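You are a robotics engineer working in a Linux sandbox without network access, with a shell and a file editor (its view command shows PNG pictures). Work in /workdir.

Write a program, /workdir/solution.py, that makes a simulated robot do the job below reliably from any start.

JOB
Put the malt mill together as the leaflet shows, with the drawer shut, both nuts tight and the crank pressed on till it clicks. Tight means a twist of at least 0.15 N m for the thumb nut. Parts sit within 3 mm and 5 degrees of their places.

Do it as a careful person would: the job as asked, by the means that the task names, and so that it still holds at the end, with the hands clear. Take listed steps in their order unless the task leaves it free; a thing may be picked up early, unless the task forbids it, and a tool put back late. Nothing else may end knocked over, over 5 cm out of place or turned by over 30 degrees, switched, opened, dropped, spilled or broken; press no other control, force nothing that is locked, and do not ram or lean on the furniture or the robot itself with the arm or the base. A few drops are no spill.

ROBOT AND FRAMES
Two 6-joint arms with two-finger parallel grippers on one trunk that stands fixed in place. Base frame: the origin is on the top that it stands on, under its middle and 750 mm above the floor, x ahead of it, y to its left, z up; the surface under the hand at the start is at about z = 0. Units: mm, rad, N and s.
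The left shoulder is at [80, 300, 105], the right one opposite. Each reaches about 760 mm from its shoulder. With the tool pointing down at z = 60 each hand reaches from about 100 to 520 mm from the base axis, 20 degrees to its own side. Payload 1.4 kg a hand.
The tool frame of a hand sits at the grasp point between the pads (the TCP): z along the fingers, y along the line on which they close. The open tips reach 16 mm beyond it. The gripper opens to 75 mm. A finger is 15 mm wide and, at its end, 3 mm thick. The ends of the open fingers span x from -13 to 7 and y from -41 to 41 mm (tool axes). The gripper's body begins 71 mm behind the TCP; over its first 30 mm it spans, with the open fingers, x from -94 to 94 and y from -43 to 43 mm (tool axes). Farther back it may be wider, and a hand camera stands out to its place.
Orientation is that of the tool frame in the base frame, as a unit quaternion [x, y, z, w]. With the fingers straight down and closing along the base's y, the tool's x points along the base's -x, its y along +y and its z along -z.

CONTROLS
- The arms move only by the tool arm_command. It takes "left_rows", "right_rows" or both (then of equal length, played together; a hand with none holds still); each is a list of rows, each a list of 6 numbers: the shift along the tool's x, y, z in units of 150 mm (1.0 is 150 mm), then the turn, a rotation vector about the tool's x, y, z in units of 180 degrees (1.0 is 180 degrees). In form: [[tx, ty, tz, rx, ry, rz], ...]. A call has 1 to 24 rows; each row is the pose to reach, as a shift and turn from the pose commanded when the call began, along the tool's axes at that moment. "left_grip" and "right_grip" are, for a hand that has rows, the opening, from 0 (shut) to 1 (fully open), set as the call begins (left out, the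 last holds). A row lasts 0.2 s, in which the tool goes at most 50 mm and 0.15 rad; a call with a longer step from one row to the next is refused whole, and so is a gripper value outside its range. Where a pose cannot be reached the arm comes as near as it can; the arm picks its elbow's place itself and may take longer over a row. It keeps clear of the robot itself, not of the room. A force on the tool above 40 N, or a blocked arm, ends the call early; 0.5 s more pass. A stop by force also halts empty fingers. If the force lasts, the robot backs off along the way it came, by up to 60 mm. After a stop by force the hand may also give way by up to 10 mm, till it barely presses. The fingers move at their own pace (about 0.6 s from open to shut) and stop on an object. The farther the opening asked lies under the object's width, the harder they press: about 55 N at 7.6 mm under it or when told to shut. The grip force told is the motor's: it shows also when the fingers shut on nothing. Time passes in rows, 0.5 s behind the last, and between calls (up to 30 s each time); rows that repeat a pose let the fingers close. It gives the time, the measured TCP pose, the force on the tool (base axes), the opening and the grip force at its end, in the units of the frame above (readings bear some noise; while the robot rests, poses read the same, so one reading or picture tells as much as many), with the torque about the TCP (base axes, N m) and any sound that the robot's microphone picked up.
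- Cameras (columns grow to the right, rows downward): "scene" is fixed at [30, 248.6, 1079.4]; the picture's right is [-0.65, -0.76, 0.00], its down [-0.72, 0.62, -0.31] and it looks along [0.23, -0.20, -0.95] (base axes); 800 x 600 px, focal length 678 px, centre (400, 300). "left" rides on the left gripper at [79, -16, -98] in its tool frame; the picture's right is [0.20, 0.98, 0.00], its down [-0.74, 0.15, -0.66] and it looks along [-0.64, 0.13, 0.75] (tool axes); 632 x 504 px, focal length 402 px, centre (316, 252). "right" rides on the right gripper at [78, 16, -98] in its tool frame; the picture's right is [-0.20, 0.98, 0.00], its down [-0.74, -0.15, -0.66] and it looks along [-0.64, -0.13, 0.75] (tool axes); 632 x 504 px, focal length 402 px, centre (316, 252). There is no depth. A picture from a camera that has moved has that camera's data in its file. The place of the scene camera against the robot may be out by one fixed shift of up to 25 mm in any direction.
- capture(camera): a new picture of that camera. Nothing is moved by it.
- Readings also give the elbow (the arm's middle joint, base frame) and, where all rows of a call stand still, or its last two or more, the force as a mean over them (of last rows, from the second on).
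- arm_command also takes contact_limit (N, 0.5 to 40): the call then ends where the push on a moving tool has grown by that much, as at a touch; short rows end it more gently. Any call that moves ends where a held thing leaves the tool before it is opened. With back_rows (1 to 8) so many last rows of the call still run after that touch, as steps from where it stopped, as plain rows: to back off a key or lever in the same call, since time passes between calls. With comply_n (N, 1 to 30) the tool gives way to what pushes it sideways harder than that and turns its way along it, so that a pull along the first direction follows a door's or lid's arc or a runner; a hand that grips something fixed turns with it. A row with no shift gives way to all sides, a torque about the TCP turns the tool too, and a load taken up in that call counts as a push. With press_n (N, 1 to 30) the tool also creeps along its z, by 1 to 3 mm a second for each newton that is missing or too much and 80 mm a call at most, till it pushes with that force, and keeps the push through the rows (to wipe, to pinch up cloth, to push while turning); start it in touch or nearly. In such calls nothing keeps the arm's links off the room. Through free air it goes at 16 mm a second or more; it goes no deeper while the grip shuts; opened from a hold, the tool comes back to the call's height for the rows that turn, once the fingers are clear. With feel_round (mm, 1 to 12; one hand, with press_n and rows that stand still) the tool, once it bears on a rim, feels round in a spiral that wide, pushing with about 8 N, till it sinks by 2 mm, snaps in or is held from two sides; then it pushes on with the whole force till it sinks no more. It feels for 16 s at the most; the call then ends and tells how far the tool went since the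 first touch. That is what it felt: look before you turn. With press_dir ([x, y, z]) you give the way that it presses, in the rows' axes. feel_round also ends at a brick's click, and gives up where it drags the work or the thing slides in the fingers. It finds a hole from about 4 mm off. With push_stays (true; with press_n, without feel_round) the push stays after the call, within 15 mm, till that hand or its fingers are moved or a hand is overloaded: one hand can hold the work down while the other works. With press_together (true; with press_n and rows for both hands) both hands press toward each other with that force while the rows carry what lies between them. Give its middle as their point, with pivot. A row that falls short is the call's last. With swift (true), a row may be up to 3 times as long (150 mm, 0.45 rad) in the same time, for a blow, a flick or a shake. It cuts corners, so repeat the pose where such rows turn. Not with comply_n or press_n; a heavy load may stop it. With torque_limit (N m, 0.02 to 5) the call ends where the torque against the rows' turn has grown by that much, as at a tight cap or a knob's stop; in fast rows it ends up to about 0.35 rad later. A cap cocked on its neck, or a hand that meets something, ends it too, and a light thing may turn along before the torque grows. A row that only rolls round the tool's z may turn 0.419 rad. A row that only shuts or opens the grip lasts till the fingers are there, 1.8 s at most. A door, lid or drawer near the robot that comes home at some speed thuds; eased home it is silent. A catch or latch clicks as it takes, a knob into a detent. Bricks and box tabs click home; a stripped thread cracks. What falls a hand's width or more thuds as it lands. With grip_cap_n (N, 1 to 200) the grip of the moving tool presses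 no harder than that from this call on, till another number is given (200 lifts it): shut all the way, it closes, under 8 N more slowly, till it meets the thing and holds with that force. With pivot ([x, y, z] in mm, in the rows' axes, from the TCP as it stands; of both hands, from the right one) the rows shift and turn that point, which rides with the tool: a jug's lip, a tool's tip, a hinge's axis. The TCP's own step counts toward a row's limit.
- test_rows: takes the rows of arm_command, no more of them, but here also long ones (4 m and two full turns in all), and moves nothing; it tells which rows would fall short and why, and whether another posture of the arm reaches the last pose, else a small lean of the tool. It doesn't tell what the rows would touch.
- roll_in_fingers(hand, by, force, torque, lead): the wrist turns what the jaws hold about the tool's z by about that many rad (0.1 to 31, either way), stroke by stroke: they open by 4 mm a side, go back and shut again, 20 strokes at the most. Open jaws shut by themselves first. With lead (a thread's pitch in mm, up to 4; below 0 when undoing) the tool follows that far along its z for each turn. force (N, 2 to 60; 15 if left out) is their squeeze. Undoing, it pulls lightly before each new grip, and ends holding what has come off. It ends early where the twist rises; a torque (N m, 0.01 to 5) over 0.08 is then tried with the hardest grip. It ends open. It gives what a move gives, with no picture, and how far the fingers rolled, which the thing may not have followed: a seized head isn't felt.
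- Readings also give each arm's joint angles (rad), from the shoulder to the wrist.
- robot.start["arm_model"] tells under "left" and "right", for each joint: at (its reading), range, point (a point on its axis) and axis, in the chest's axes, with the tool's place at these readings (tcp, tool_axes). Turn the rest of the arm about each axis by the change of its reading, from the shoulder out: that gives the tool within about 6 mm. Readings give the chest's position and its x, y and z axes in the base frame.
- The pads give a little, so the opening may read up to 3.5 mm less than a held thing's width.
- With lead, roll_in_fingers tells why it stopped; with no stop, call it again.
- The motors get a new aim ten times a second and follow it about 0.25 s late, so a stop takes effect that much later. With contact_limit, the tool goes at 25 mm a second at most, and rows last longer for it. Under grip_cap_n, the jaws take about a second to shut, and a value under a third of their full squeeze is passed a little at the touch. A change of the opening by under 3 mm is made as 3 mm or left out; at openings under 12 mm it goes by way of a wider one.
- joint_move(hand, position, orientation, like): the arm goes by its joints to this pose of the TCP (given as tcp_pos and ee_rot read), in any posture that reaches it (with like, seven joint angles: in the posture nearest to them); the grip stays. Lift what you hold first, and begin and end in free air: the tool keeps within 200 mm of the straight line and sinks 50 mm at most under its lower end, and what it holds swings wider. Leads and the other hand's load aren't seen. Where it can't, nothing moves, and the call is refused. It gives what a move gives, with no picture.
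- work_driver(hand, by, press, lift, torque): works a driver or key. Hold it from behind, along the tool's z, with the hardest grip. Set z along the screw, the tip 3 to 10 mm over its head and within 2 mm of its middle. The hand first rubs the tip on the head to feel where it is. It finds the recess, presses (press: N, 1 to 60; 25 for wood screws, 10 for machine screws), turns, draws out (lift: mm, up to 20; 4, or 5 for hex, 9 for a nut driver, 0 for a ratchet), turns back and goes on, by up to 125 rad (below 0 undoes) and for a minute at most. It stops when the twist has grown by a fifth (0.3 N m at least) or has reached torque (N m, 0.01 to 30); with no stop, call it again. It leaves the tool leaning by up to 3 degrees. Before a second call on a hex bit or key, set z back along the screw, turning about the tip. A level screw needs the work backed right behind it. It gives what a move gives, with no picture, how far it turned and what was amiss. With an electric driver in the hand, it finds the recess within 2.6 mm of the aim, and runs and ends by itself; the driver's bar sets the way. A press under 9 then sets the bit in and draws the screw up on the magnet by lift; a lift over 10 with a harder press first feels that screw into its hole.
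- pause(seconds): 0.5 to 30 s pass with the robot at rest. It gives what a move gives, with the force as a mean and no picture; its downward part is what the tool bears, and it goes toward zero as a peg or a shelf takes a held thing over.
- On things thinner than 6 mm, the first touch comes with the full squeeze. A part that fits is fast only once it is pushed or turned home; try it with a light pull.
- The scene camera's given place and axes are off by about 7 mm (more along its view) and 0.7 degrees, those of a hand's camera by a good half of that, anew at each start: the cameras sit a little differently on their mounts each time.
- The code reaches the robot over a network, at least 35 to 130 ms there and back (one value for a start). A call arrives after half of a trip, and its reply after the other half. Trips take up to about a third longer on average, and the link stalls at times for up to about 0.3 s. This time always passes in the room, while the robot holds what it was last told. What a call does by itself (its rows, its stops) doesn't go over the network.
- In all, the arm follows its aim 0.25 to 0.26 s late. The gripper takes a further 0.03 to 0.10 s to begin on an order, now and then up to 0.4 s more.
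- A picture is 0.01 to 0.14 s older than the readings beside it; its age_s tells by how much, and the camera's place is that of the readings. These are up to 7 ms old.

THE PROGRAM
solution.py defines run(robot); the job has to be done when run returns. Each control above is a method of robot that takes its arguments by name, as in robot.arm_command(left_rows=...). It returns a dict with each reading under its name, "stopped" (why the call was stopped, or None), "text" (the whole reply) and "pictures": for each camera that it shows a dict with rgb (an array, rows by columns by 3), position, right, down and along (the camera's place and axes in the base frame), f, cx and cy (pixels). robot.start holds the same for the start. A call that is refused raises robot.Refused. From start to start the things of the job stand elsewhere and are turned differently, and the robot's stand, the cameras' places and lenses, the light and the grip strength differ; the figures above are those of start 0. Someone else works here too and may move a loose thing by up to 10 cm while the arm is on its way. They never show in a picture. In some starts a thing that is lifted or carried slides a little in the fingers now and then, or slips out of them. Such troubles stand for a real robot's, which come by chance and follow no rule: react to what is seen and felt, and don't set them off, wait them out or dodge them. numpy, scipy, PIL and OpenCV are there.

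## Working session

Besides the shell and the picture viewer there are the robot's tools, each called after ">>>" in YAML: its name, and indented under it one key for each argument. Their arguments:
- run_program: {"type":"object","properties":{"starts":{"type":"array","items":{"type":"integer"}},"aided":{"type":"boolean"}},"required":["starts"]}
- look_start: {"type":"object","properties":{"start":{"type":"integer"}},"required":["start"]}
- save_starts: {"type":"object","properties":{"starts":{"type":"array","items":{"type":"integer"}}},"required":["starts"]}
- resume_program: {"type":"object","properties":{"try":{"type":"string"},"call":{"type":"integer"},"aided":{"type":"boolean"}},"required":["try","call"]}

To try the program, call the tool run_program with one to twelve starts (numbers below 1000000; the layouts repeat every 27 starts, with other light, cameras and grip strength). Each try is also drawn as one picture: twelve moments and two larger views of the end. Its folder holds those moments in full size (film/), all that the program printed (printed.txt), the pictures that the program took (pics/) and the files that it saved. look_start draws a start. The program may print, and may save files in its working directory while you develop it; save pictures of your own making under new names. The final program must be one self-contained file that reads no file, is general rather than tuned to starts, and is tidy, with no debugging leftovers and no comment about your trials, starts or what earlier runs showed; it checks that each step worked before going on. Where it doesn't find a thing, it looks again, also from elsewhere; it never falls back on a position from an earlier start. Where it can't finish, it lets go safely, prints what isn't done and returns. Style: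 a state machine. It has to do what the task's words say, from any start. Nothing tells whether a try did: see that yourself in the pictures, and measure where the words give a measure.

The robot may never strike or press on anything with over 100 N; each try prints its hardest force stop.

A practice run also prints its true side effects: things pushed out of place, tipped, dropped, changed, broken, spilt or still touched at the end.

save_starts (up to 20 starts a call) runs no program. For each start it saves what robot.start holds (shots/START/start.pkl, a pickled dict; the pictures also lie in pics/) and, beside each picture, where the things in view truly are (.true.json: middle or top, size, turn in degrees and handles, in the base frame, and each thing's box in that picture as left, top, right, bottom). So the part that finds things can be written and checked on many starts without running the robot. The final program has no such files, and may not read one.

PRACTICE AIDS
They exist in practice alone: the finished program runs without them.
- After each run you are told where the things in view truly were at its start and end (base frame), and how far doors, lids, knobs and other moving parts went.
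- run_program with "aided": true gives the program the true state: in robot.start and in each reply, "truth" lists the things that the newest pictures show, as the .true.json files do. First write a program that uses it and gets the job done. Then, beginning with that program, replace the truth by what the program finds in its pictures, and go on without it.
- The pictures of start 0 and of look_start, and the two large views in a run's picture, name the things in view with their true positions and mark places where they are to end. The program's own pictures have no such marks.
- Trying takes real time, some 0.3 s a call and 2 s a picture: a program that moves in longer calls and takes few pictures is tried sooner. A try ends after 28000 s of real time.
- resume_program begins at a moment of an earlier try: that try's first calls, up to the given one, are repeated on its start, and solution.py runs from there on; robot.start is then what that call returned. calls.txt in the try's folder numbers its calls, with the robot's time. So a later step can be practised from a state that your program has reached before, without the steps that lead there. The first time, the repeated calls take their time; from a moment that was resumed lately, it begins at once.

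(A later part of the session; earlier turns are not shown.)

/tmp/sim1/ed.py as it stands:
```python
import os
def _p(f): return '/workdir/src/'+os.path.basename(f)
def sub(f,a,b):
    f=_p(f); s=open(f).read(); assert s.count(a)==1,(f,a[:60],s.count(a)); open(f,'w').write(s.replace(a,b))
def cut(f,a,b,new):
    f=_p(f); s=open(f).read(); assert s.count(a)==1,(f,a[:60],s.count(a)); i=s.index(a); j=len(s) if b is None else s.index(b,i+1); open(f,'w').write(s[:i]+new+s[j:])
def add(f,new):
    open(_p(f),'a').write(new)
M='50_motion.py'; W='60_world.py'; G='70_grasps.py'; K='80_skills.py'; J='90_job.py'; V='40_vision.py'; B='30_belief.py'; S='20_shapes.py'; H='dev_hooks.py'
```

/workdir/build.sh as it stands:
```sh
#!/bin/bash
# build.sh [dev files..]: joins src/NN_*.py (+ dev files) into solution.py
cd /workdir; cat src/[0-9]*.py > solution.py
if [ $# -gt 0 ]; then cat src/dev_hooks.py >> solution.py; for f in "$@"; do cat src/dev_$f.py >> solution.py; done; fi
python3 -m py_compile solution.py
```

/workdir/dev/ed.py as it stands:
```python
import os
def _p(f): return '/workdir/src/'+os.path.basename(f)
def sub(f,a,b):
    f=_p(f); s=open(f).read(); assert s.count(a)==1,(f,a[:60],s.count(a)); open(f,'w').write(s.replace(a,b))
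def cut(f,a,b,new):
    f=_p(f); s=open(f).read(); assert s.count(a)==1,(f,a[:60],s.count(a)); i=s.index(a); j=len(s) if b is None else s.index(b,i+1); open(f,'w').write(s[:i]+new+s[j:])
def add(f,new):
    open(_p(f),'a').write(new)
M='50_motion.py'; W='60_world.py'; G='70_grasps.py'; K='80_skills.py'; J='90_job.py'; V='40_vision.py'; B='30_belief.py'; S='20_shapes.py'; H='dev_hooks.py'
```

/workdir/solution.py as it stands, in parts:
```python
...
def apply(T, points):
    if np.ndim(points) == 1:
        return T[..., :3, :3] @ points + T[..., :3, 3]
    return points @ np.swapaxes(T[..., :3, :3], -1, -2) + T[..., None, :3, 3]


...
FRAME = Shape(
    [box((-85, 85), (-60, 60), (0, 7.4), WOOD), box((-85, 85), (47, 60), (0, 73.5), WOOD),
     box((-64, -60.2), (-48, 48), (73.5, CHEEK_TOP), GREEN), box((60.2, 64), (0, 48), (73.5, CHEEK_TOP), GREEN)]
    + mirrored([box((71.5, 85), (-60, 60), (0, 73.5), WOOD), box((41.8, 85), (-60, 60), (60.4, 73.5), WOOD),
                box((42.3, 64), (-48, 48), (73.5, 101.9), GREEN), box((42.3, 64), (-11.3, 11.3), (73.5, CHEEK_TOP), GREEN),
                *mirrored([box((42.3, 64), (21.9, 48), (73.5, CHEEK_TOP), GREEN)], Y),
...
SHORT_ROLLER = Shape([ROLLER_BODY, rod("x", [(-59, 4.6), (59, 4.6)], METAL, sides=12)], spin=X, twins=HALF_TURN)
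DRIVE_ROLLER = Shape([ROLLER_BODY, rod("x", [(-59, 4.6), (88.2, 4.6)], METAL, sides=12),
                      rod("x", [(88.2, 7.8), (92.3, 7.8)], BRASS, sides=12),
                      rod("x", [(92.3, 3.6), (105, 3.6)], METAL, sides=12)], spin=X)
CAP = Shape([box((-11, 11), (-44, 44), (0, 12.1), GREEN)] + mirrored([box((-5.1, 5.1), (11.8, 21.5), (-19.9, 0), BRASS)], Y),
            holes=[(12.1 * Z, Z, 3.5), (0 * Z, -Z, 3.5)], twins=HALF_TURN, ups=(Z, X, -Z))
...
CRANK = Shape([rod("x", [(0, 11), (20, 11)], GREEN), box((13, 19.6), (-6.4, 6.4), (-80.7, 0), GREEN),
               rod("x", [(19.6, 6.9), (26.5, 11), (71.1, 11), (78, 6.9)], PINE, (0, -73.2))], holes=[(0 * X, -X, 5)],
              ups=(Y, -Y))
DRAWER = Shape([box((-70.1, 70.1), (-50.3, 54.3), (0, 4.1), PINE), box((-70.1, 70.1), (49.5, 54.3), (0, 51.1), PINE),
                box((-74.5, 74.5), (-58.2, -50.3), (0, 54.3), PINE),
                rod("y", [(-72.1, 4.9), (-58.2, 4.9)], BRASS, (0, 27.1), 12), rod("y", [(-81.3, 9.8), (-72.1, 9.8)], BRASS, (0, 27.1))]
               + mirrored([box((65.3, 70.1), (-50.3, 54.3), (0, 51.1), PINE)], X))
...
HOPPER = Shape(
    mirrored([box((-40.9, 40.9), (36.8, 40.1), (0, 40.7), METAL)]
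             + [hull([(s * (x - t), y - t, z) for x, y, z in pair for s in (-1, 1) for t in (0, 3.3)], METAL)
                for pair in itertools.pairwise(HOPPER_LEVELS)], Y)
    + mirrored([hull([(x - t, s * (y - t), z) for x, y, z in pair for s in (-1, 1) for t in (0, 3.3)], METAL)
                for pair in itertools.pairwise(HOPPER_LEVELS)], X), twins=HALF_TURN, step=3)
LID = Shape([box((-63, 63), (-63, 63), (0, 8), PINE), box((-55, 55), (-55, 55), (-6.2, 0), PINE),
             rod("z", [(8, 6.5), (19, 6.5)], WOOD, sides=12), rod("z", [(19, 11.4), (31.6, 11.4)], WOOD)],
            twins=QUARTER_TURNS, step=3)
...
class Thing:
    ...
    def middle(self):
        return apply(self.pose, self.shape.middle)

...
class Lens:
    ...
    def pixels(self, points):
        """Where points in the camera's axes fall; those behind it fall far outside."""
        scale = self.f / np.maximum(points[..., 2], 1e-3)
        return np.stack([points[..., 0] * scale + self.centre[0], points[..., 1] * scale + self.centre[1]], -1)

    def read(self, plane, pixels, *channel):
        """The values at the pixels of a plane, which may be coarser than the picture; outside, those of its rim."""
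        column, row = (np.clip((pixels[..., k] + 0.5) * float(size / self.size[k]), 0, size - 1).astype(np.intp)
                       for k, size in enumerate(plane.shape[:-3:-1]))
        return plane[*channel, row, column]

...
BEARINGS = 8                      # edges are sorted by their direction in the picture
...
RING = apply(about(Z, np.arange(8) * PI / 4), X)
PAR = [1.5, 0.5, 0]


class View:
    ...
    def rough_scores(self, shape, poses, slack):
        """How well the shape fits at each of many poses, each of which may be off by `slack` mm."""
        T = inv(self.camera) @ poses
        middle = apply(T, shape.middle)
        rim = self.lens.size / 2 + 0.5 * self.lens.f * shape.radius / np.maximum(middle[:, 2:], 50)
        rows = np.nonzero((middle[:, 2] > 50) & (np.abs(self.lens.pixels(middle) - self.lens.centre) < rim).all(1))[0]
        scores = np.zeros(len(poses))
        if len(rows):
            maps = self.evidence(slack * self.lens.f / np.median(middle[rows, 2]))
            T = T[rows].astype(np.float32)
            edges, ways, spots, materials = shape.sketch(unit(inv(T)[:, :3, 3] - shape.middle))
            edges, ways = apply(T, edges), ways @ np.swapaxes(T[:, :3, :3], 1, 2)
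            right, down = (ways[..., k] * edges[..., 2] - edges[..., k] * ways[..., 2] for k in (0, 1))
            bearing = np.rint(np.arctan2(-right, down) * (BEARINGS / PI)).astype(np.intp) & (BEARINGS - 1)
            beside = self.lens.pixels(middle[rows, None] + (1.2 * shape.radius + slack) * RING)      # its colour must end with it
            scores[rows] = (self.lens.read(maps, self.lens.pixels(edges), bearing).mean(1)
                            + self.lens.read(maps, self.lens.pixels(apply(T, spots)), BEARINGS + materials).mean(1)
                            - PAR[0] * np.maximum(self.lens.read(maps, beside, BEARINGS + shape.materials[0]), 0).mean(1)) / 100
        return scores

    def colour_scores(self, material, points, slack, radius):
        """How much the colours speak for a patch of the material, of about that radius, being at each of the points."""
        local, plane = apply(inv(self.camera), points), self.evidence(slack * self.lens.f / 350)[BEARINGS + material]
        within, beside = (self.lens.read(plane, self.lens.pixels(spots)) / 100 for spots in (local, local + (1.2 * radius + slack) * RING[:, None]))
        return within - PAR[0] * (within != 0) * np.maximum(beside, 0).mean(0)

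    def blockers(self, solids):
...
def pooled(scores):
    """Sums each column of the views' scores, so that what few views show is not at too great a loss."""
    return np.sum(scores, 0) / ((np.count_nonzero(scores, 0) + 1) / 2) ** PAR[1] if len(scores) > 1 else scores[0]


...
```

```bash
cd /workdir; cat src/80_skills.py
```

```text
# --------------------------------------------------------------------------------------- skills

FRAME_FRICTION = 14
WEIGHTS = {DRIVE_ROLLER: 5.4, SHORT_ROLLER: 5.1, HOPPER: 3}
PITCH, NUT_TORQUE = 1.0, 0.25
DRAWER_ENTRY = [(4, -6, 4, 1), (4, 7, 4, 1), (-4, 7, -1, 1), (-5, 9, -2.5, 0.5), (-5, 13, -3, 0), (-4, 20, -2, 0), (1.4, 30, 1, 0)]


def drawer_at_mouth(side_gap, depth, top_gap, skew):
    """The drawer's pose on the frame, given by how an upper back corner stands in the mouth and how far that corner leads."""
    return pose((71.5 - side_gap, depth - 60, 60.4 - top_gap), skew * np.array([-12, 0, 8]) * DEG) @ pose((-70.1, -54.3, -51.1))


class Worker(World):
    """The world, and the skills that change it."""

    def survey(self):
        views = []
        with self.wary(UNEXPLORED):
            for hand in self.hands:
                self.rise(hand)
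            for hand in self.hands:
                self.park(hand)
            for hand in self.hands:
                own = self.tour(hand, TABLE_SPOTS[TABLE_SPOTS[:, 1] * hand.side > -130], 11)
                self.park(hand)
                self.learn_mount(own[::2])
                views += own
        self.make_out(views)

    def make_out(self, views):
        """Finds the things in the views, the large ones first, which calibrate the arms for the small ones."""
        for view in views:
            view.place()
            view.overlook([])
        if not self.first_sight(views):
            raise Setback("the frame is not found")
        self.calibrate(views, [self.frame], ((0.6, 0.45), (0.45, 0.4), (0.3, 0.4), (0.25, 0.35)))
        self.face_frame(views)
        self.find(self.leaflet, views, (520, -250), (720, 250))
        large = [self.drawer, self.lid, self.hopper]
        for thing in large:
            self.find(thing, views)
        for board, side in zip(self.boards, (-1, 1)):
            self.find(board, views, (200, 275 * side - 175), (450, 275 * side + 175))
        self.calibrate(views, large + self.boards, ((0.3, 0.35), (0.15, 0.3)))
        self.explored = True
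        for thing in (*large, *self.rollers, self.crank, *self.caps, *self.nuts):
            if not thing.known and not self.find(thing, views):
                with contextlib.suppress(Setback):
                    self.relocate(thing)

    def neighbours(self, thing, point):
        """The other things that come near the point."""
        return [other for other in self.things if other.known and not other.rides_on(thing) and other is not self.leaflet
                and other.shape.heights(apply(inv(other.pose), point)[None]).min() < 50]

    def pick(self, move, thing):
        hand, pinch = move.hand, move.pinch
        if not hand.other.load:
            self.park(hand.other)
        hand.grip(pinch.wide)
        hand.travel(hand.model.solve(thing.pose @ move.grasp @ back(APPROACH)))
        for distance in (15, 0):
            tool = thing.pose @ move.grasp
            seen = self.look(hand, *self.neighbours(thing, tool[:3, 3]) * (distance > 0), thing)
            if not hand.other.load and (thing not in seen if distance and not thing.confirmed else thing.denied):
                hand.withdraw(hand.pose, APPROACH - 15 - 2 * distance)
                self.miss(thing)
            tool = thing.pose @ move.grasp
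            if np.isinf(pick_costs(hand, thing, pinch, tool[None], need=0)[0]):
                hand.withdraw(hand.pose, APPROACH - 15 - 2 * distance)
                raise Setback(f"the {thing.name} has to be taken another way")
            hand.line(tool @ back(distance), 10)
        arrived = (inv(hand.pose) @ tool)[2, 3] < 5
        if arrived:
            hand.settle(tool, 0.8, 2)
            if thing is self.frame:      # it does not give way to the first finger, which must come gently
                hand.grip(0, 25)
            hand.grip(0)
        if not arrived or not max(pinch.width - 4.5, 0.4 * pinch.width) < hand.opening < pinch.width + 2:
            hand.relax()
            hand.grip(pinch.wide)
            hand.withdraw(hand.pose, APPROACH)
            thing.doubt(NUDGED)
            raise Setback(f"the fingers missed the {thing.name}")
        to_thing = adjoint(inv(inv(hand.pose) @ thing.pose))
        thing.attach(hand.model, to_thing @ spread((0.4, 1.5, 0.4), np.array([2.5, 1.5, 2.5]) * DEG) @ to_thing.T)
        hand.load, hand.pinch, hand.other.load, thing.confirmed = thing, pinch, None, False

    def pass_over(self, passing):
        giver, thing = passing.giving.hand, passing.giving.hand.load
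        self.park(giver.other)
        giver.travel(giver.model.solve(passing.place @ inv(thing.local)))
        self.pick(passing.taking, thing)
        giver.model.burden, giver.other.model.burden = 0, giver.model.burden
        giver.grip(giver.pinch.wide)
        giver.withdraw(giver.pose, APPROACH)
        self.look(giver.other, thing)

    def lift(self, hand, shift):
        top, hand.model.burden = pose(shift) @ hand.pose, WEIGHTS.get(hand.load.shape, 1.5)
        hand.line(top, 8)
        hand.settle(top, 4, 2)
        self.look(hand, hand.load)

    def guide(self, hand, goal, way, step=4.0, give=np.inf, most=np.inf):
        """Takes the tool along `way` to the pose `goal` in short steps, making up for the lag after each.

        It stops where it trails by `give` mm or pushes with `most` N, and returns how far it is short of the goal.
        With a `give`, it also yields to the sides.
        """
        hand.spring = np.zeros(6)
        for _ in range(60):
            left = (goal[:3, 3] - hand.pose[:3, 3]) @ way
            if TRACE and (VERBOSE or left < 0.4 or hand.lag @ way > give): print('      left %.1f' % left, 'off', hand.pose[:3, 3] - goal[:3, 3] + left * way, '%.1f' % (gap(goal, hand.pose)[1] / DEG), 'lag', hand.lag, 'F', hand.force.round())
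            if left < 0.4 or hand.lag @ way > give or -hand.force @ way > most:
                break
            if np.isfinite(give):
                hand.spring = hand.spring * 3.5 / max(norm(np.cross(hand.lag, way)), 3.5)
            aim = pose(-way * max(left - step, 0)) @ goal
            if not hand.line(between(pose(way * min(left, step)) @ hand.pose, aim, 0.6)):
                break
        return (goal[:3, 3] - hand.pose[:3, 3]) @ way

    def hover(self, move, seat):
        """Brings the load to the outer end of the seat's way, and lines it up by what both cameras see."""
        hand, thing = move.hand, move.hand.load
        things = list(dict.fromkeys([self.frame, seat.base, thing]))

        def tool(distance):
            return seat.along(move.home, distance) @ inv(thing.local)

        self.park(hand.other)
        outside = hand.model.solve(tool(seat.length + np.array([15, 10, 5, 0])))
        hand.travel(outside[np.argmax(joint_room(outside) > 0)])
        seen = self.look(hand, *things)
        spot = seat.along(move.home, seat.length)[:3, 3]
        sight = unit(spot - hand.camera.pose[:3, 3])
        sights = [unit(sight - k * (sight @ seat.way_in) * seat.way_in) for k in range(3)]      # the second look is to be from the side
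        for _ in range(2):
            seen += self.observe(hand.other, things, spot, [hand.model.solve(tool(move.short))], sights)
            if all(thing in seen for thing in things):
                break
            sights.append(unit(spot - hand.other.camera.pose[:3, 3]))
        if self.frame not in seen:
            self.miss(self.frame)
        hand.line(tool(seat.length), 5)
        for eye in (hand.other, hand):
            self.look(eye, *things)
        hand.settle(tool(seat.length), 1.2)

    def insert(self, move, seat, threaded=False):
        """Feeds the load into the seat; where it catches, it is drawn back a little and aimed anew.

        A `threaded` one is in when it resists being drawn back.
        """
        hand, thing = move.hand, move.hand.load
        way, aside = seat.way_in, np.zeros(3)
        for attempt in range(12 if threaded else 8):
            left = self.guide(hand, pose(aside) @ seat.along(move.home, move.short) @ inv(thing.local), way, give=3 + 3 * norm(way[:2]))
            if not threaded and left < 1.5 + (seat.shorts.max() - move.short) * (attempt > 0):
                return
            hand.relax()
            at_rest = hand.q
            hand.line(pose((-9 if threaded else -3) * way) @ hand.pose, 4)
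            if TRACE and threaded: print('      pull', hand.lag, hand.force.round())
            if threaded and hand.lag @ way < -3.5:
                hand.play(np.tile(at_rest, (2, 1)), np.zeros(6))
                return
            for eye in (hand.other, hand):
                self.look(eye, *dict.fromkeys([self.frame, seat.base, thing]))
            if TRACE: print('    caught', log(inv(seat.along(move.home, move.short + left + 3)) @ thing.pose) * np.repeat([1, 57.3], 3))
            aside = np.cross(way, RANDOM.normal(size=3)) * min(0.2 * attempt, 1.2)
            hand.settle(pose(aside) @ seat.along(move.home, seat.length if threaded else move.short + left + 3) @ inv(thing.local), 1.2)
        raise Setback(f"the {thing.name} does not go in")

    def enter_drawer(self, move, seat):
        """Leads the drawer in by an upper back corner, rests that in the mouth's corner and swings the rest in after it."""
        hand, way = move.hand, seat.way_in
        tools = self.frame.pose @ np.array([drawer_at_mouth(*stage) for stage in DRAWER_ENTRY]) @ inv(self.drawer.local)
        hand.settle(tools[0], 1.2)
        hand.follow(hand.model.solve(tools[1:]), 0.12)
        for _ in range(3):
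            left = (seat.along(move.home, move.short)[:3, 3] - self.drawer.pose[:3, 3]) @ way
            if TRACE: print('      left %.1f' % left, log(inv(seat.along(move.home, move.short + left)) @ self.drawer.pose) * np.repeat([1, 57.3], 3), 'F', hand.force.round())
            if left < 4:
                return
            hand.line(pose(min(left, 10) * way) @ hand.pose, 4)
        if left > 14:
            raise Setback("the drawer does not go in")

    def release(self, hand, onto, noise, retreat=RETREAT):
        thing, tool = hand.load, hand.pose
        hand.relax()
        thing.attach(onto, noise)
        hand.load, hand.model.burden = None, 0
        hand.grip(hand.pinch.loose)
        hand.settle(tool, 1.5, 1)
        hand.withdraw(tool, retreat)

    def rests(self, thing):
        """Poses at which the thing can be put down, on the most open spots: a row for each side that it can lie on."""
        spots = np.array(list(itertools.product(range(140, 461, 10), range(-460, 461, 10), [0.0])))
        reach = norm((thing.shape.corners - thing.shape.pieces[0].mean(0))[:, :2]).max()
        room = Floor(self.obstacles([thing]), over_boards=True).room(spots) - reach
        room[np.abs(self.beyond_boards(spots)) < 0.8 * reach + 5] = -np.inf
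        spots[:, 2] = self.ground(spots)
        worth = np.minimum(room, 45) + 0.4 * np.minimum(room, 130) - 0.08 * np.abs(norm(np.abs(spots[:, :2]) - LINK_ENDS[0, :2]) - 300) - 0.03 * norm(spots - thing.middle)
        chosen = []
        while len(chosen) < 7 and (not chosen or room[worth.argmax()] > 8 and worth.max() > -np.inf):
            chosen.append(spots[worth.argmax()])
            worth[norm(spots - chosen[-1]) < 110] = -np.inf
        lying = np.array([thing.shape.resting(up, np.inf)[0] for up in thing.shape.ups])
        return (pose(chosen)[:, None] @ about(Z, np.arange(24) * PI / 12)).reshape(-1, 4, 4) @ lying[:, None]

    def set_down(self, move, seat):
        hand, thing = move.hand, move.hand.load
        self.park(hand.other)
        hand.travel(hand.model.solve(seat.along(move.home, seat.length) @ inv(thing.local)))
        self.look(hand, *self.neighbours(thing, move.home[:3, 3]), thing)
        self.guide(hand, seat.along(move.home, -4) @ inv(thing.local), -Z, give=2.5)
        self.release(hand, None, spread(1, 2 * DEG), APPROACH)
        thing.local = levelled(thing.pose, max(thing.shape.ups, key=lambda up: thing.pose[2, :3] @ up))
        if not self.look(hand, thing):
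            thing.lose()

    def touch(self, move, thing):
        """Brings the shut fingertips to stand just before the thing."""
        hand, things = move.hand, dict.fromkeys([self.frame, thing])
        hand.grip(0)
        hand.travel(hand.model.solve(thing.pose @ move.grasp @ back(APPROACH)))
        self.look(hand, *things)
        hand.line(thing.pose @ move.grasp @ back(10), 10)
        self.look(hand, *things)
        hand.settle(thing.pose @ move.grasp, 1.5, 3)

    def push(self, thing, home, out, most):
        """Pushes a thing that is part way in its seat on the frame home with the fingertips, with `most` N at the most."""
        seat = Seat(self.frame, home, out * max((thing.local - home)[:3, 3] @ out, 1))
        move = plan(self.hands, thing, seat, POKES)
        if not move.hand:
            raise Setback(f"no hand can push the {thing.name}")
        hand, way = move.hand, seat.way_in
        self.park(hand.other)
        self.touch(move, thing)
        left = self.guide(hand, pose((Poke.STAND_OFF + 8) * way) @ seat.along(home, 0) @ move.grasp, way, 6, most=most)
        hand.relax()
        hand.withdraw(pose(-8 * way) @ hand.pose, 20)
        thing.put(pose(max(left - 8, 0) * out) @ home, spread(1 + 2 * np.abs(out), DEG), self.frame)

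    def back_up(self, hand):
        """Sets the hand's fingertips against the frame's far end, if they can get there.  Returns whether they did."""
        poke = POKES[FRAME][0]
        costs = pick_costs(hand, self.frame, poke, self.frame.pose @ poke.tools) + poke.cost
        for g in np.argsort(costs)[:min(np.isfinite(costs).sum(), 60)]:
            tool = self.frame.pose @ poke.tools[g]
            if hand.clearance(hand.model.solve(tool @ back(np.array([0, APPROACH]))), 0, self.mill).min() > 25:
                self.touch(Move(0, hand, poke, poke.tools[g], None, 0), self.frame)
                way = self.frame.pose[:3, 0]
                self.guide(hand, pose((Poke.STAND_OFF + 4) * way) @ self.frame.pose @ poke.tools[g], way, most=6)
                return True
        return False

    def press_on(self, move, seat):
        """Sets the crank on its shaft and presses ever harder till it clicks, the other hand pressing back on the frame."""
        hand, way, self.sounds = move.hand, seat.way_in, ""
        self.insert(move, seat)
        backed = self.back_up(hand.other)
        start = hand.pose[:3, 3]
        try:
            for _ in range(20):
                push = -hand.force @ way
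                if TRACE: print('      press %.1f %.1f' % (push, hand.other.force @ way), hand.pose[:3, 3] - start, hand.force.round())
                if "snap" in self.sounds or "click" in self.sounds:
                    return
                if push > 36 or (hand.pose[:3, 3] - start) @ way > 30:
                    break
                if backed and hand.other.force @ way < push - 9:
                    hand.other.bear(-4 * way, hand.other.pose[:3, 3] + 16 * hand.other.pose[:3, 2])
                hand.bear(3.5 * way, self.crank.pose[:3, 3])
            raise Setback("the crank does not click")
        finally:
            hand.relax(0.5)
            if backed:
                hand.other.relax()
                hand.other.withdraw(pose(8 * way) @ hand.other.pose, RETREAT)
            hand.relax()

    def best_haul(self, path):
        """The Move that takes the frame farthest along the path, and how many of the path's poses it gets through."""
        best = -np.inf, NO_MOVE, 0
        for hand, pinch in itertools.product(self.hands, PINCHES[FRAME]):
            costs = pick_costs(hand, self.frame, pinch, self.frame.pose @ pinch.tools, need=3) + pinch.cost
            for grasp, cost in zip(pinch.tools[np.isfinite(costs)], costs[np.isfinite(costs)]):
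                strains, q = strain(hand, path[:, None] @ grasp @ back(np.array([0, APPROACH])))
                count = np.isfinite(np.cumsum(strains)).sum()
                if count > 2 and count / 3 - cost > best[0]:
                    count = np.cumprod(hand.clearance(q[:count, 0], pinch.wide, [*self.mill, hand.other]) > 5).sum()
                    gain = count / 3 - cost - 0.2 * strains[:count].max(initial=0)
                    if count > 2 and gain > best[0]:
                        best = gain, Move(cost, hand, pinch, grasp, None, 0), count
        return best[1:]

    def drag(self, move, path):
        """Slides the frame along the path."""
        frame = self.frame
        hand, start = move.hand, frame.pose
        self.pick(move, frame)
        path = path @ inv(start) @ frame.pose
        grasp, more_force, more_twist = inv(frame.local), np.zeros(3), 0
        try:
            for k in range(0, len(path) - 1, 3):
                part = path[k:k + 4]
                shift, turn = (part[-1] - part[0])[:3, 3], log(inv(part[0]) @ part[-1])[5] * Slides.ARM
                force, twist = (FRAME_FRICTION * value / np.hypot(norm(shift), turn) for value in (shift, turn))
                lever = frame.pose[:3, 3] + 65 * Z - hand.pose[:3, 3]      # pushed as if this low, it does not tip
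                torque = (twist * Slides.ARM * Z + np.cross(lever, force + more_force)) / 1000 + more_twist * Z
                moved = hand.exert(part[1:] @ grasp, force + more_force, torque)
                # The frame stays flat, however the tool gives; the lag tells how much more push it takes.
                aim = part[-1] @ grasp
                lag, askew = (aim - hand.pose)[:3, 3], log(aim @ inv(hand.pose))[3:]
                frame.local = inv(hand.pose) @ pose(aim[:3, 3] - lag * (1, 1, 0), -askew * Z) @ pose(-aim[:3, 3]) @ part[-1]
                more_force, more_twist = more_force + 0.25 * lag * (1, 1, 0), more_twist + 3 * askew[2]
                if TRACE: print('      drag lag', lag, askew / DEG, 'F', (force + more_force).round(), torque, 'read', hand.force.round(), hand.torque, '%.1f' % hand.opening, dev_truth(self, frame))
                if not moved or norm(askew) > 9 * DEG or norm(lag) > 25 or lag[2] < -7 or norm(more_force) > 20:
                    raise Setback("the frame does not slide as it should")
        finally:
            if hand.load:
                for _ in range(2):
                    hand.exert((frame.pose @ grasp)[None], np.zeros(3))
                hand.spring = np.zeros(6)
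                frame.local = inv(hand.pose) @ pose(-frame.pose[2, 3] * Z) @ levelled(frame.pose)
                self.release(hand, None, spread(3, 3 * DEG), APPROACH)
                self.leave(frame)
                if not self.look(hand, frame):
                    self.confirm(frame)

    def twist(self, hand, axis, angle, pace=1.3):
        """Turns the tool clockwise round the z of the pose `axis`, bearing down a little.  Returns whether the twist grew tight."""
        shares = np.linspace(0, 1, 13)[1:]
        tools = axis @ pose(np.outer(shares, -Z), np.outer(shares, -angle * Z)) @ inv(axis) @ hand.pose
        return not hand.follow(hand.model.solve(tools), pace, torque_limit=NUT_TORQUE) and "torque" in hand.stopped

    def best_stroke(self, nut, home):
        """The Move that takes a nut, on its way down to `home`, where a long clockwise stroke begins, and that stroke's angle."""
        pinch, step, best = PINCHES[NUT][0], 5 * DEG, (0, NO_MOVE, 0)
        grasps = about(Z, -np.arange(72) * step) @ pinch.tools[np.abs(pinch.tools[:, 0, 1]) > 0.999][:, None]
        tools = home @ pose(np.outer([0, 8], Z)) @ grasps[:, :, None]
        for hand in self.hands:
            costs, q = strain(hand, tools)
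            rows = joint_room(q).min(-1) > 0.07
            costs[~rows] = np.inf
            if rows.any():
                costs[rows] += crowding(hand, q[rows, :1], pinch.wide, [nut], 1.5)
                gains = np.arange(40) - 0.3 * np.cumsum(np.stack([np.roll(costs, -k, 1) for k in range(40)], -1), -1)
                gains[np.isinf(strain(hand, tools @ back(RETREAT))[0])] = -np.inf
                g, start, count = np.unravel_index(gains.argmax(), gains.shape)
                best = max(best, (gains.max(), Move(0, hand, pinch, grasps[g, start], None, 0), count * step), key=lambda option: option[0])
        if best[2] < 45 * DEG:
            raise Setback("no hand can turn the nut")
        return best[1:]

    def screw(self, nut, home):
        """Runs a nut down its stud to `home` on the frame, stroke by stroke, till two strokes running stop at the full twist."""
        move, sweep = self.best_stroke(nut, self.frame.pose @ home)
        hand, width, stops = move.hand, move.pinch.width, 0
        if TRACE: print('   stroke', hand.name, sweep / DEG, lean(move.grasp))

        def axis():
            return self.frame.pose @ pose(max((nut.local - home)[2, 3], 0) * Z) @ home

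        self.park(hand.other)
        hand.grip(move.pinch.wide)
        hand.travel(hand.model.solve(axis() @ move.grasp @ back(RETREAT)))
        self.look(hand, self.frame, nut)
        hand.line(axis() @ move.grasp, 8)
        try:
            for count in range(int(11 * 2 * PI / sweep)):
                if count % 4 == 0:
                    self.look(hand, self.frame, nut)
                    if TRACE: print('      nut', count, (nut.local - home)[:3, 3], [t['centre'][2] for t in self.robot.now if 'nut' in t['name']], hand.force.round())
                hand.settle(axis() @ move.grasp, 2.5, 2)
                hand.grip(0)
                if not width - 4 < hand.opening < width + 2:
                    raise Setback("the fingers missed the nut")
                start = hand.pose
                stops = (stops + 1) * (self.twist(hand, axis(), 30 * DEG, 0.4) if stops else self.twist(hand, axis(), sweep))
                turned = gap(start, hand.pose)[1]
                nut.local = pose(-turned * PITCH / (2 * PI) * Z) @ nut.local
                nut.doubt(spread((0, 0, 0.15), 0))
                if stops == 2:
                    return
                hand.grip(move.pinch.wide - 4)
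                hand.follow(hand.model.solve(axis() @ about(Z, np.linspace(-turned, 0, 13)[1:]) @ move.grasp), 1.3)
            raise Setback("the nut does not come tight")
        finally:
            hand.grip(move.pinch.wide)
            hand.follow([hand.raised(hand.q, 25)], 0.3)
```

```bash
cd /workdir; cat src/90_job.py; cat dev/sb.sh; cat dev/sb.py
```

```text
# ------------------------------------------------------------------------------------------ job

DRAWER_HOME, CRANK_HOME = pose((0, -9.7, 7.9)), pose((91.8, -SLOT_Y, AXLE_Z))
ROLLS = about(X, np.arange(-2, 3) * PI / 12)
TURNS = np.arange(-12, 12) * PI / 12


class Task:
    """One step of the leaflet: any one of the `parts` goes into the seat, by the skill `feed`, and is then made fast.

    It counts as seated `within` so many mm and degrees.
    """

    def __init__(self, label, parts, seat, feed, fasten=None, within=(2.8, 4.5)):
        self.label, self.parts, self.seat, self.feed, self.fasten, self.within = label, parts, seat, feed, fasten, within
        self.part, self.fed, self.fast, self.done, self.effort = None, False, False, False, 0

    def misfit(self):
        """The nearest of the seat's poses, and how far the part is from it in mm and rad, leaving out turns that do not matter."""
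        local, homes = inv(self.seat.base.pose) @ self.part.pose, self.seat.poses
        axes = [X] if self.part.shape is CRANK else [X, Y, Z] if self.part.shape.spin is None else [self.part.shape.spin]
        home = homes[gap(homes, local)[1].argmin()]
        return home, norm((local - home)[:3, 3]), max(norm((local - home)[:3, :3] @ axis) for axis in axes)


class Job(Worker):
    """The state machine: each state is a method that returns the next one."""
    PATIENCE = 90     # the effort spent on one task: a state counts 1, a setback 8

    def __init__(self, robot):
        super().__init__(robot)
        self.tasks = self.list_tasks()
        self.task, self.move, self.stand, self.stood_for = self.tasks[0], None, None, None
        self.misses = 0      # how often the present grasp has been tried at the seat
        self.state = self.look_round

    def list_tasks(self):
        frame, (drive, short) = self.frame, self.rollers
        return [
            Task("the drawer", [self.drawer],
                 Seat(frame, DRAWER_HOME, -122 * Y, [45, 55, 65], detours=inv(DRAWER_HOME) @ drawer_at_mouth(*DRAWER_ENTRY[0])),
                 self.enter_drawer, self.shut_drawer, (2.4, 4.5)),
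            *(Task("the " + roller.name, [roller], Seat(frame, pose((0, y, AXLE_Z)) @ turns[:, None] @ ROLLS, 46 * Z, [0, 6, 11, 15, 18, 21]),
                   self.insert, within=(6, 8))      # a roller that is not home hangs far higher
              for roller, y, turns in ((drive, -SLOT_Y, HALF_TURN[:1]), (short, SLOT_Y, HALF_TURN))),
            *(Task("a bearing cap", self.caps, Seat(frame, pose((x, 0, CHEEK_TOP)) @ HALF_TURN, 26 * Z, [0, 3, 6, 9]), self.insert)
              for x in (-STUD_X, STUD_X)),
            *(Task("a thumb nut", self.nuts, Seat(frame, pose((x, 0, 152.2)) @ about(Z, TURNS), 14 * Z, [4.5], lean=50 * DEG),
                   functools.partial(self.insert, threaded=True), self.screw, (2, 8)) for x in (-STUD_X, STUD_X)),
            Task("the crank", [self.crank], Seat(drive, pose(92.3 * X) @ about(X, TURNS), 20 * X, [3], np.abs(TURNS)), self.press_on),
            Task("the hopper", [self.hopper], Seat(frame, pose(LEDGE_Z * Z) @ HALF_TURN, 82 * Z, [0, 4]), self.insert),
            Task("the lid", [self.lid], Seat(self.hopper, pose(143 * Z) @ QUARTER_TURNS, 19 * Z, [0, 2]), self.insert)]

    def run(self):
        while self.state:
            if TRACE: dev_state(self)
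            self.task.effort += 1
            try:
                self.state = self.state()
            except Exception as setback:
                if TRACE and not isinstance(setback, Setback): __import__('traceback').print_exc(file=sys.stdout)
                print(f"{self.task.label}: {setback}")
                self.task.effort += 8
                self.state = self.choose
            if self.task.effort > self.PATIENCE and self.state in (self.choose, self.fasten) and not self.task.done:
                self.state = self.give_up

    @property
    def holder(self):
        return next((hand for hand in self.hands if hand.load), None)

    # ---- states

    def look_round(self):
        self.survey()
        return self.choose

    def choose(self):
        """Works out, from what is known, what is to be done next."""
        if not self.explored:
            return self.look_round
        task = next((task for task in self.tasks if not task.done), None)
        if not task and self.task is not self.tasks[0]:
            self.task = self.tasks[0]      # the drawer may have crept out meanwhile
            self.drawer.doubt(spread((0.3, 2, 0.3), 0.3 * DEG))
            return self.check
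        if not task:
            return self.finish
        self.task = task
        if not self.frame.known:
            self.relocate(self.frame)
        if self.holder:
            return self.carry
        if task.fed:
            return self.check
        task.parts = [part for part in task.parts if part not in self.fitted]
        for part in task.parts:
            if not part.known:
                self.relocate(part)
        if task in self.tasks[:2] and self.stood_for is not task:
            return self.stand_frame
        return self.fetch

    def stand_frame(self):
        """Slides the frame to where the drawer can be put in, and then to where the rest of the work is within reach."""
        slides = Slides(self.obstacles(self.mill), self.frame.pose)
        if self.stand is None:
            work = self.work_stand(slides)
            self.stand = slides.stands[self.drawer_stand(slides, work) if self.task is self.tasks[0] else work]
            if TRACE: print('   stand', self.stand[:2, 3], log(self.stand)[5] / DEG, 'from', self.frame.pose[:2, 3], log(self.frame.pose)[5] / DEG)
        far, turn = gap(self.frame.pose, self.stand)
        path = slides.path(slides.nearest(self.stand))
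        move, count = self.best_haul(path) if far > 12 or turn > 7 * DEG else (NO_MOVE, 0)
        if TRACE and count: print('   haul', move.hand.name, '%.1f' % move.cost, move.grasp[:3, 3], lean(self.frame.pose @ move.grasp), count, len(path))
        if count:
            self.drag(move, path[:count])
        else:
            self.stand, self.stood_for = None, self.task
        return self.choose

    def fetch(self):
        """Picks up a part, with a grasp that takes it to its seat or else to a stopover."""
        task = self.task
        for thing in (*task.parts, task.seat.base):
            if thing.shape.spin is X:
                thing.relabel(about(X, np.arctan2(-thing.pose[2, 1], thing.pose[2, 2])))
        move, part = min(((plan(self.hands, part, task.seat), part) for part in task.parts), key=lambda option: option[0].cost)
        for thing in task.parts if move.cost > 2 * REGRASP_COST else []:
            option = cheapest([plan(self.hands, thing, stopovers(self.hands, thing, self.rests(thing), task.seat)),
                               *(plan_handover(hand, thing, task.seat) for hand in self.hands)])
            if option.cost < min(move.cost, NO_WAY):
                move, part = option, thing
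        if not move.hand:
            self.miss(task.parts[task.effort % len(task.parts)])
        if TRACE: print('   fetch', part.name, '%.1f' % move.cost, move.hand.name, move.grasp[:3, 3], 'lean', lean(part.pose @ move.grasp), 'stopover' if move.cost > 6 else move.short)
        task.part, self.misses = part, 0
        seated = part.rides_on(self.frame)
        self.pick(move, part)
        self.lift(move.hand, -task.seat.length * task.seat.way_in if seated else LIFT * Z)
        return self.carry

    def carry(self):
        """Takes what is held to its seat; if that cannot be done well, passes it to the other hand or puts it down to be taken anew."""
        hand, thing, seat = self.holder, self.holder.load, self.task.seat
        self.move = plan_held(hand, seat) if self.misses < 2 else NO_MOVE
        if self.move.cost > 2 * REGRASP_COST:
            rests = stopovers(self.hands, thing, self.rests(thing), seat)
            stopover = plan_held(hand, rests)
            passing = handover(thing, [Move(0, hand, hand.pinch, inv(thing.local), None, 0)] * (self.misses < 2), seat)
            if TRACE: print('   regrasp %.1f stopover %.1f passing %.1f' % (self.move.cost, stopover.cost, passing.cost), *([stopover.home[:3, 3], stopover.home[2, :3]] if stopover.hand else []))
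            if passing.cost < min(stopover.cost, self.move.cost):
                self.misses += 1
                self.pass_over(passing)
                self.misses = 0
                return self.carry
            if stopover.cost < self.move.cost:
                self.set_down(stopover, rests)
                return self.choose
        if np.isinf(self.move.cost):
            raise Setback("no place is found to put it down")
        self.misses += 1
        self.hover(self.move, seat)
        return self.feed

    def feed(self):
        task, move, seat, part = self.task, self.move, self.task.seat, self.task.part
        try:
            task.feed(move, seat)
        except Setback:
            if move.hand.load:
                move.hand.relax()
                left = (seat.along(move.home, seat.length) - part.pose)[:3, 3] @ seat.way_in
                self.lift(move.hand, left * seat.way_in)
            raise
        task.fed, task.fast = True, not task.fasten
        self.release(move.hand, self.frame, spread(0.7, DEG))
        if task.fasten:
            self.look(move.hand.other, self.frame, part)
            return self.fasten
        if part is self.crank:
            part.put(CRANK_HOME, spread(1.5, np.array([10, 1.5, 1.5]) * DEG), self.frame)
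        else:
            part.put(move.home, spread(1.5, 1.5 * DEG), seat.base)
        return self.check

    def fasten(self):
        self.task.effort += 3
        self.task.fasten(self.task.part, self.task.misfit()[0])
        self.task.fast = True
        return self.check

    def check(self):
        """Measures the part on the mill, from as many places as it takes to be sure."""
        task, part, sights = self.task, self.task.part, []
        task.done, self.fitted = False, [thing for thing in self.fitted if thing is not part]
        for k, hand in enumerate(3 * sorted(self.hands, key=lambda hand: norm(hand.pose[:3, 3] - part.middle))):
            if k >= 2:
                self.park(hand.other)
            if part in (self.look(hand, self.frame, part) if k < 2 else self.observe(hand, [self.frame, part], part.middle, away_from=sights)):
                sights.append(unit(part.middle - hand.camera.pose[:3, 3]))
            home, far, turn = task.misfit()
            if k and sights and far < 0.7 * task.within[0] and turn < 0.7 * task.within[1] * DEG and np.trace(self.belief.cov(part.seen_from(self.frame)[1])[:3, :3]) < 1.5:
                break
        if not sights:
            task.fed = False
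            self.relocate(part)
        home, far, turn = task.misfit()
        if TRACE: print('   check', k, len(sights), log(inv(task.seat.base.pose @ home) @ part.pose) * np.repeat([1, 57.3], 3))
        if far < task.seat.length + 10:
            part.attach(self.frame)
        if far > task.within[0] or turn > task.within[1] * DEG or not task.fast:
            aside = norm(np.cross((task.seat.base.pose @ home - part.pose)[:3, 3], task.seat.way_in))
            task.fed = bool(task.fasten) and aside < 5 and far < 0.7 * task.seat.length and turn < 15 * DEG
            if task.fed:
                return self.fasten
            raise Setback(f"it sits {far:.0f} mm and {turn / DEG:.0f} degrees off")
        if part.shape.spin is X:
            part.put(home, spread(0.4, 0.3 * DEG), self.frame)
        task.fed = task.done = True
        self.fitted.append(part)
        return self.choose

    def give_up(self):
        """Puts down what is held and clears the hands."""
        with contextlib.suppress(Setback):
            if self.holder:
                seat = Seat(None, self.rests(self.holder.load), 25 * Z)
                move = plan_held(self.holder, seat)
                if np.isfinite(move.cost):
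                    self.set_down(move, seat)
        return self.finish

    def finish(self):
        for hand in self.hands:
            with contextlib.suppress(Setback):
                self.park(hand)
        left = [task.label for task in self.tasks if not task.done]
        print("Not done: " + ", ".join(left) + "." if left else "The mill is put together.")

    # ---- where the frame is to stand

    def work_stand(self, slides):
        """The arm beside the rollers works best with the frame's length across its reach and the crank's end ahead."""
        side = np.sign(self.rollers[0].pose[1, 3]) if self.rollers[0].known else -1
        out = slides.stands[:, :2, 3] - LINK_ENDS[0, :2] * (1, side)
        askew = np.arccos(np.clip((unit(out) * (slides.stands @ about(Z, -side * 80 * DEG))[:, :2, 0]).sum(1), -1, 1))
        return np.argmin(((norm(out) - 320) / 60) ** 2 + (askew / (15 * DEG)) ** 2 + (15 / np.maximum(slides.room, 1)) ** 2
                         + (np.maximum(190 - slides.stands[:, 0, 3], 0) / 30) ** 2 + slides.costs / 600)

    def drawer_stand(self, slides, work):
        """A stand, little off the way to the stand `work`, with room and reach for the drawer before its mouth."""
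        room = np.minimum(slides.floor.room_round(slides.stands, (-75, 85), (-205, -60)), slides.room - 5)
        costs = np.where(room > 4, (slides.costs + slides.costs_from(work)) / 150 + 8 / np.maximum(room, 4), np.inf)
        best = np.inf, None
        for _ in range(50):
            k = costs.argmin()
            if costs[k] + 3.5 > best[0] or np.isinf(costs[k]):
                break
            with self.frame.supposed(slides.stands[k]):
                cost = costs[k] + min(plan(self.hands, self.drawer, self.task.seat).cost, 12)
                with self.drawer.supposed(self.task.seat.along(DRAWER_HOME, 55)):
                    cost += plan(self.hands, self.drawer, Seat(self.frame, DRAWER_HOME, -55 * Y), POKES).cost
            best = min(best, (cost, k), key=lambda option: option[0])
            far, turn = gap(slides.stands[np.isfinite(costs)], slides.stands[k])
            costs[np.nonzero(np.isfinite(costs))[0][(far < 45) & (turn < 15 * DEG)]] = np.inf
        if best[1] is None:
            raise Setback("there is no room for it before the frame")
        return best[1]

    # ---- what some parts need beyond that

    def shut_drawer(self, drawer, home):
        self.push(drawer, home, -Y, 12)


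def run(robot):
    Job(robot).run()
#!/bin/bash
export OMP_NUM_THREADS=1 OPENBLAS_NUM_THREADS=1
python3 sb2.py 0 "$@" > sb/a.txt 2>&1 & python3 sb2.py 1 "$@" > sb/b.txt 2>&1; wait; cat sb/a.txt sb/b.txt | sed 's/  */ /g; s/\b0\././g; s/_start/_/'cat: dev/sb.py: No such file or directory
```

```bash
cd /workdir; cat > dev/e99.py <<'EOF'
from ed import *
sub(V, """            beside = self.lens.pixels(middle[rows, None] + (1.2 * shape.radius + slack) * RING)      # its colour must end with it
            scores[rows] = (self.lens.read(maps, self.lens.pixels(edges), bearing).mean(1)
                            + self.lens.read(maps, self.lens.pixels(apply(T, spots)), BEARINGS + materials).mean(1)
                            - PAR[0] * np.maximum(self.lens.read(maps, beside, BEARINGS + shape.materials[0]), 0).mean(1)) / 100
""", """            scores[rows] = (self.lens.read(maps, self.lens.pixels(edges), bearing).mean(1)
                            + self.lens.read(maps, self.lens.pixels(apply(T, spots)), BEARINGS + materials).mean(1)
                            - self.spill(maps[BEARINGS + shape.materials[0]], middle[rows], shape.radius, slack)) / 100
""")
sub(V, """        within, beside = (self.lens.read(plane, self.lens.pixels(spots)) / 100 for spots in (local, local + (1.2 * radius + slack) * RING[:, None]))
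        return within - PAR[0] * (within != 0) * np.maximum(beside, 0).mean(0)
""", """        within = self.lens.read(plane, self.lens.pixels(local))
        return (within - (within != 0) * self.spill(plane, local, radius, slack)) / 100

    def spill(self, plane, middles, radius, slack):
        \"\"\"What speaks against a small thing at each of the middles: that its colour goes on all round it.\"\"\"
        if radius > 55:
            return 0
        return 1.5 * np.maximum(self.lens.read(plane, self.lens.pixels(middles + (1.2 * radius + slack) * RING[:, None])), 0).mean(0)
""")
sub(V, "PAR = [1.5, 0.5, 0]\n", "")
sub(V, "np.sum(scores, 0) / ((np.count_nonzero(scores, 0) + 1) / 2) ** PAR[1]", "np.sum(scores, 0) / np.sqrt((np.count_nonzero(scores, 0) + 1) / 2)")
EOF
cd dev && python3 e99.py && cd .. && ./build.sh 0 && python3 -c "
import solution as s
for n in 'NUT CAP CRANK SHORT_ROLLER DRIVE_ROLLER DRAWER LID HOPPER FRAME'.split(): print(n, getattr(s,n).radius)
"; cd dev; time ./sb.sh drawer,roller,crank,cap,nut
```

```text
NUT 12.956465476309363
CAP 48.093658625644196
CRANK 61.49234125284049
SHORT_ROLLER 59.18530107241121
DRIVE_ROLLER 82.13342719643421
DRAWER 101.23227005258747
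LID 89.99605546911486
HOPPER 110.96057858536967
FRAME 129.43724348115578
044_13 **drr .27/.05; drr .55/.00; shr .53/.03; crk .53/.00; ca1 .66/.00; ca2 .66/.42[ 467. -150. 25.]; nu1 .62/.00; nu2 .36/.33[173. 338. 19.]; 24s
044_7 drr .52/.30; drr .54/.05; shr .49/.14; crk .57/.27; ca1 .66/.00; ca2 .62/.31[ 414. -187. 19.]; nu1 .60/.00; nu2 .36/.19; 18s
047_18 **drr .26/.25; drr .54/.00; shr .51/.00; crk .52/.20; ca1 .71/.00; ca2 .68/.43[ 455. -254. 28.]; nu1 .65/.00; nu2 .62/.00; 24s
047_23 drr .54/.21; drr .56/.00; shr .55/.00; crk .54/.10; ca1 .71/.44[396. -82. 27.]; ca2 .65/.45[ 401. -155. 27.]; nu1 .65/.00; nu2 .63/.00; 20s
047_5 **drr .25/.35[274. 307. 35.]; drr .56/.35[ 270. -232. 34.]; shr .51/.00; crk .50/.21; ca1 .67/.05; ca2 .62/.02; nu1 .61/.00; nu2 .54/.00; 26s
048_19 drr .37/.12; **drr .19/.41[ 270. -329. 33.]; **shr .27/.31[571. 32. 15.]; **crk .28/.18; ca1 .54/.25; ca2 .45/.33[ 442. -217. 27.]; **nu1 .27/.21; **nu2 .28/.23; 31s
049_28 drr .57/.25; drr .52/.17; shr .52/.13; crk .57/.23; ca1 .72/.45[ 396. -174. 24.]; ca2 .69/.42[ 417. -245. 27.]; nu1 .67/.00; nu2 .63/.00; 21s
049_40 drr .44/.32[238. 309. 36.]; drr .49/.00; shr .47/.04; crk .54/.23; ca1 .70/.41[379. -98. 35.]; ca2 .65/.40[ 395. -100. 15.]; nu1 .62/.00; nu2 .41/.26; 23s
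044_2 drr .58/.32[283. 265. 36.]; drr .50/.00; shr .49/.00; crk .54/.06; ca1 .62/.37[ 441. -255. 28.]; ca2 .54/.44[ 437. -138. 16.]; nu1 .59/.00; nu2 .59/.00; 21s
047_1 **drr .29/.27; drr .58/.00; shr .58/.00; crk .45/.25; ca1 .71/.43[ 423. -173. 26.]; ca2 .63/.00; nu1 .62/.00; nu2 .60/.00; 27s
047_19 drr .47/.00; drr .56/.02; shr .55/.03; crk .53/.00; ca1 .65/.42[ 430. -251. 28.]; ca2 .57/.35[ 247. -372. 21.]; nu1 .61/.00; nu2 .44/.23; 20s
047_3 drr .57/.36[225. 388. 35.]; drr .52/.00; shr .49/.00; crk .50/.03; ca1 .58/.03; ca2 .59/.38[ 429. -174. 27.]; nu1 .57/.00; nu2 .51/.00; 21s
048_13 drr .53/.01; drr .56/.10; shr .52/.23; crk .54/.25; ca1 .67/.43[ 467. -155. 26.]; ca2 .65/.41[ 377. -100. 35.]; nu1 .55/.00; nu2 .40/.19; 22s
049_12 drr .52/.31[232. 210. 34.]; drr .53/.03; shr .43/.31[517. 59. 15.]; crk .51/.04; ca1 .69/.00; ca2 .56/.08; nu1 .60/.00; nu2 .50/.00; 19s
049_34 drr .54/.23; drr .50/.00; shr .48/.00; crk .57/.10; ca1 .70/.01; ca2 .70/.46[ 358. -294. 24.]; nu1 .64/.00; **nu2 .00/.27[353. 346. 18.]; 24s
049_46 drr .48/.32[295. 273. 34.]; drr .42/.07; **shr .28/.06; crk .47/.04; ca1 .58/.32[ 439. -243. 23.]; ca2 .44/.23; nu1 .54/.00; nu2 .44/.20; 30s
real	3m11.386s
user	6m13.974s
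sys	0m1.994s
```

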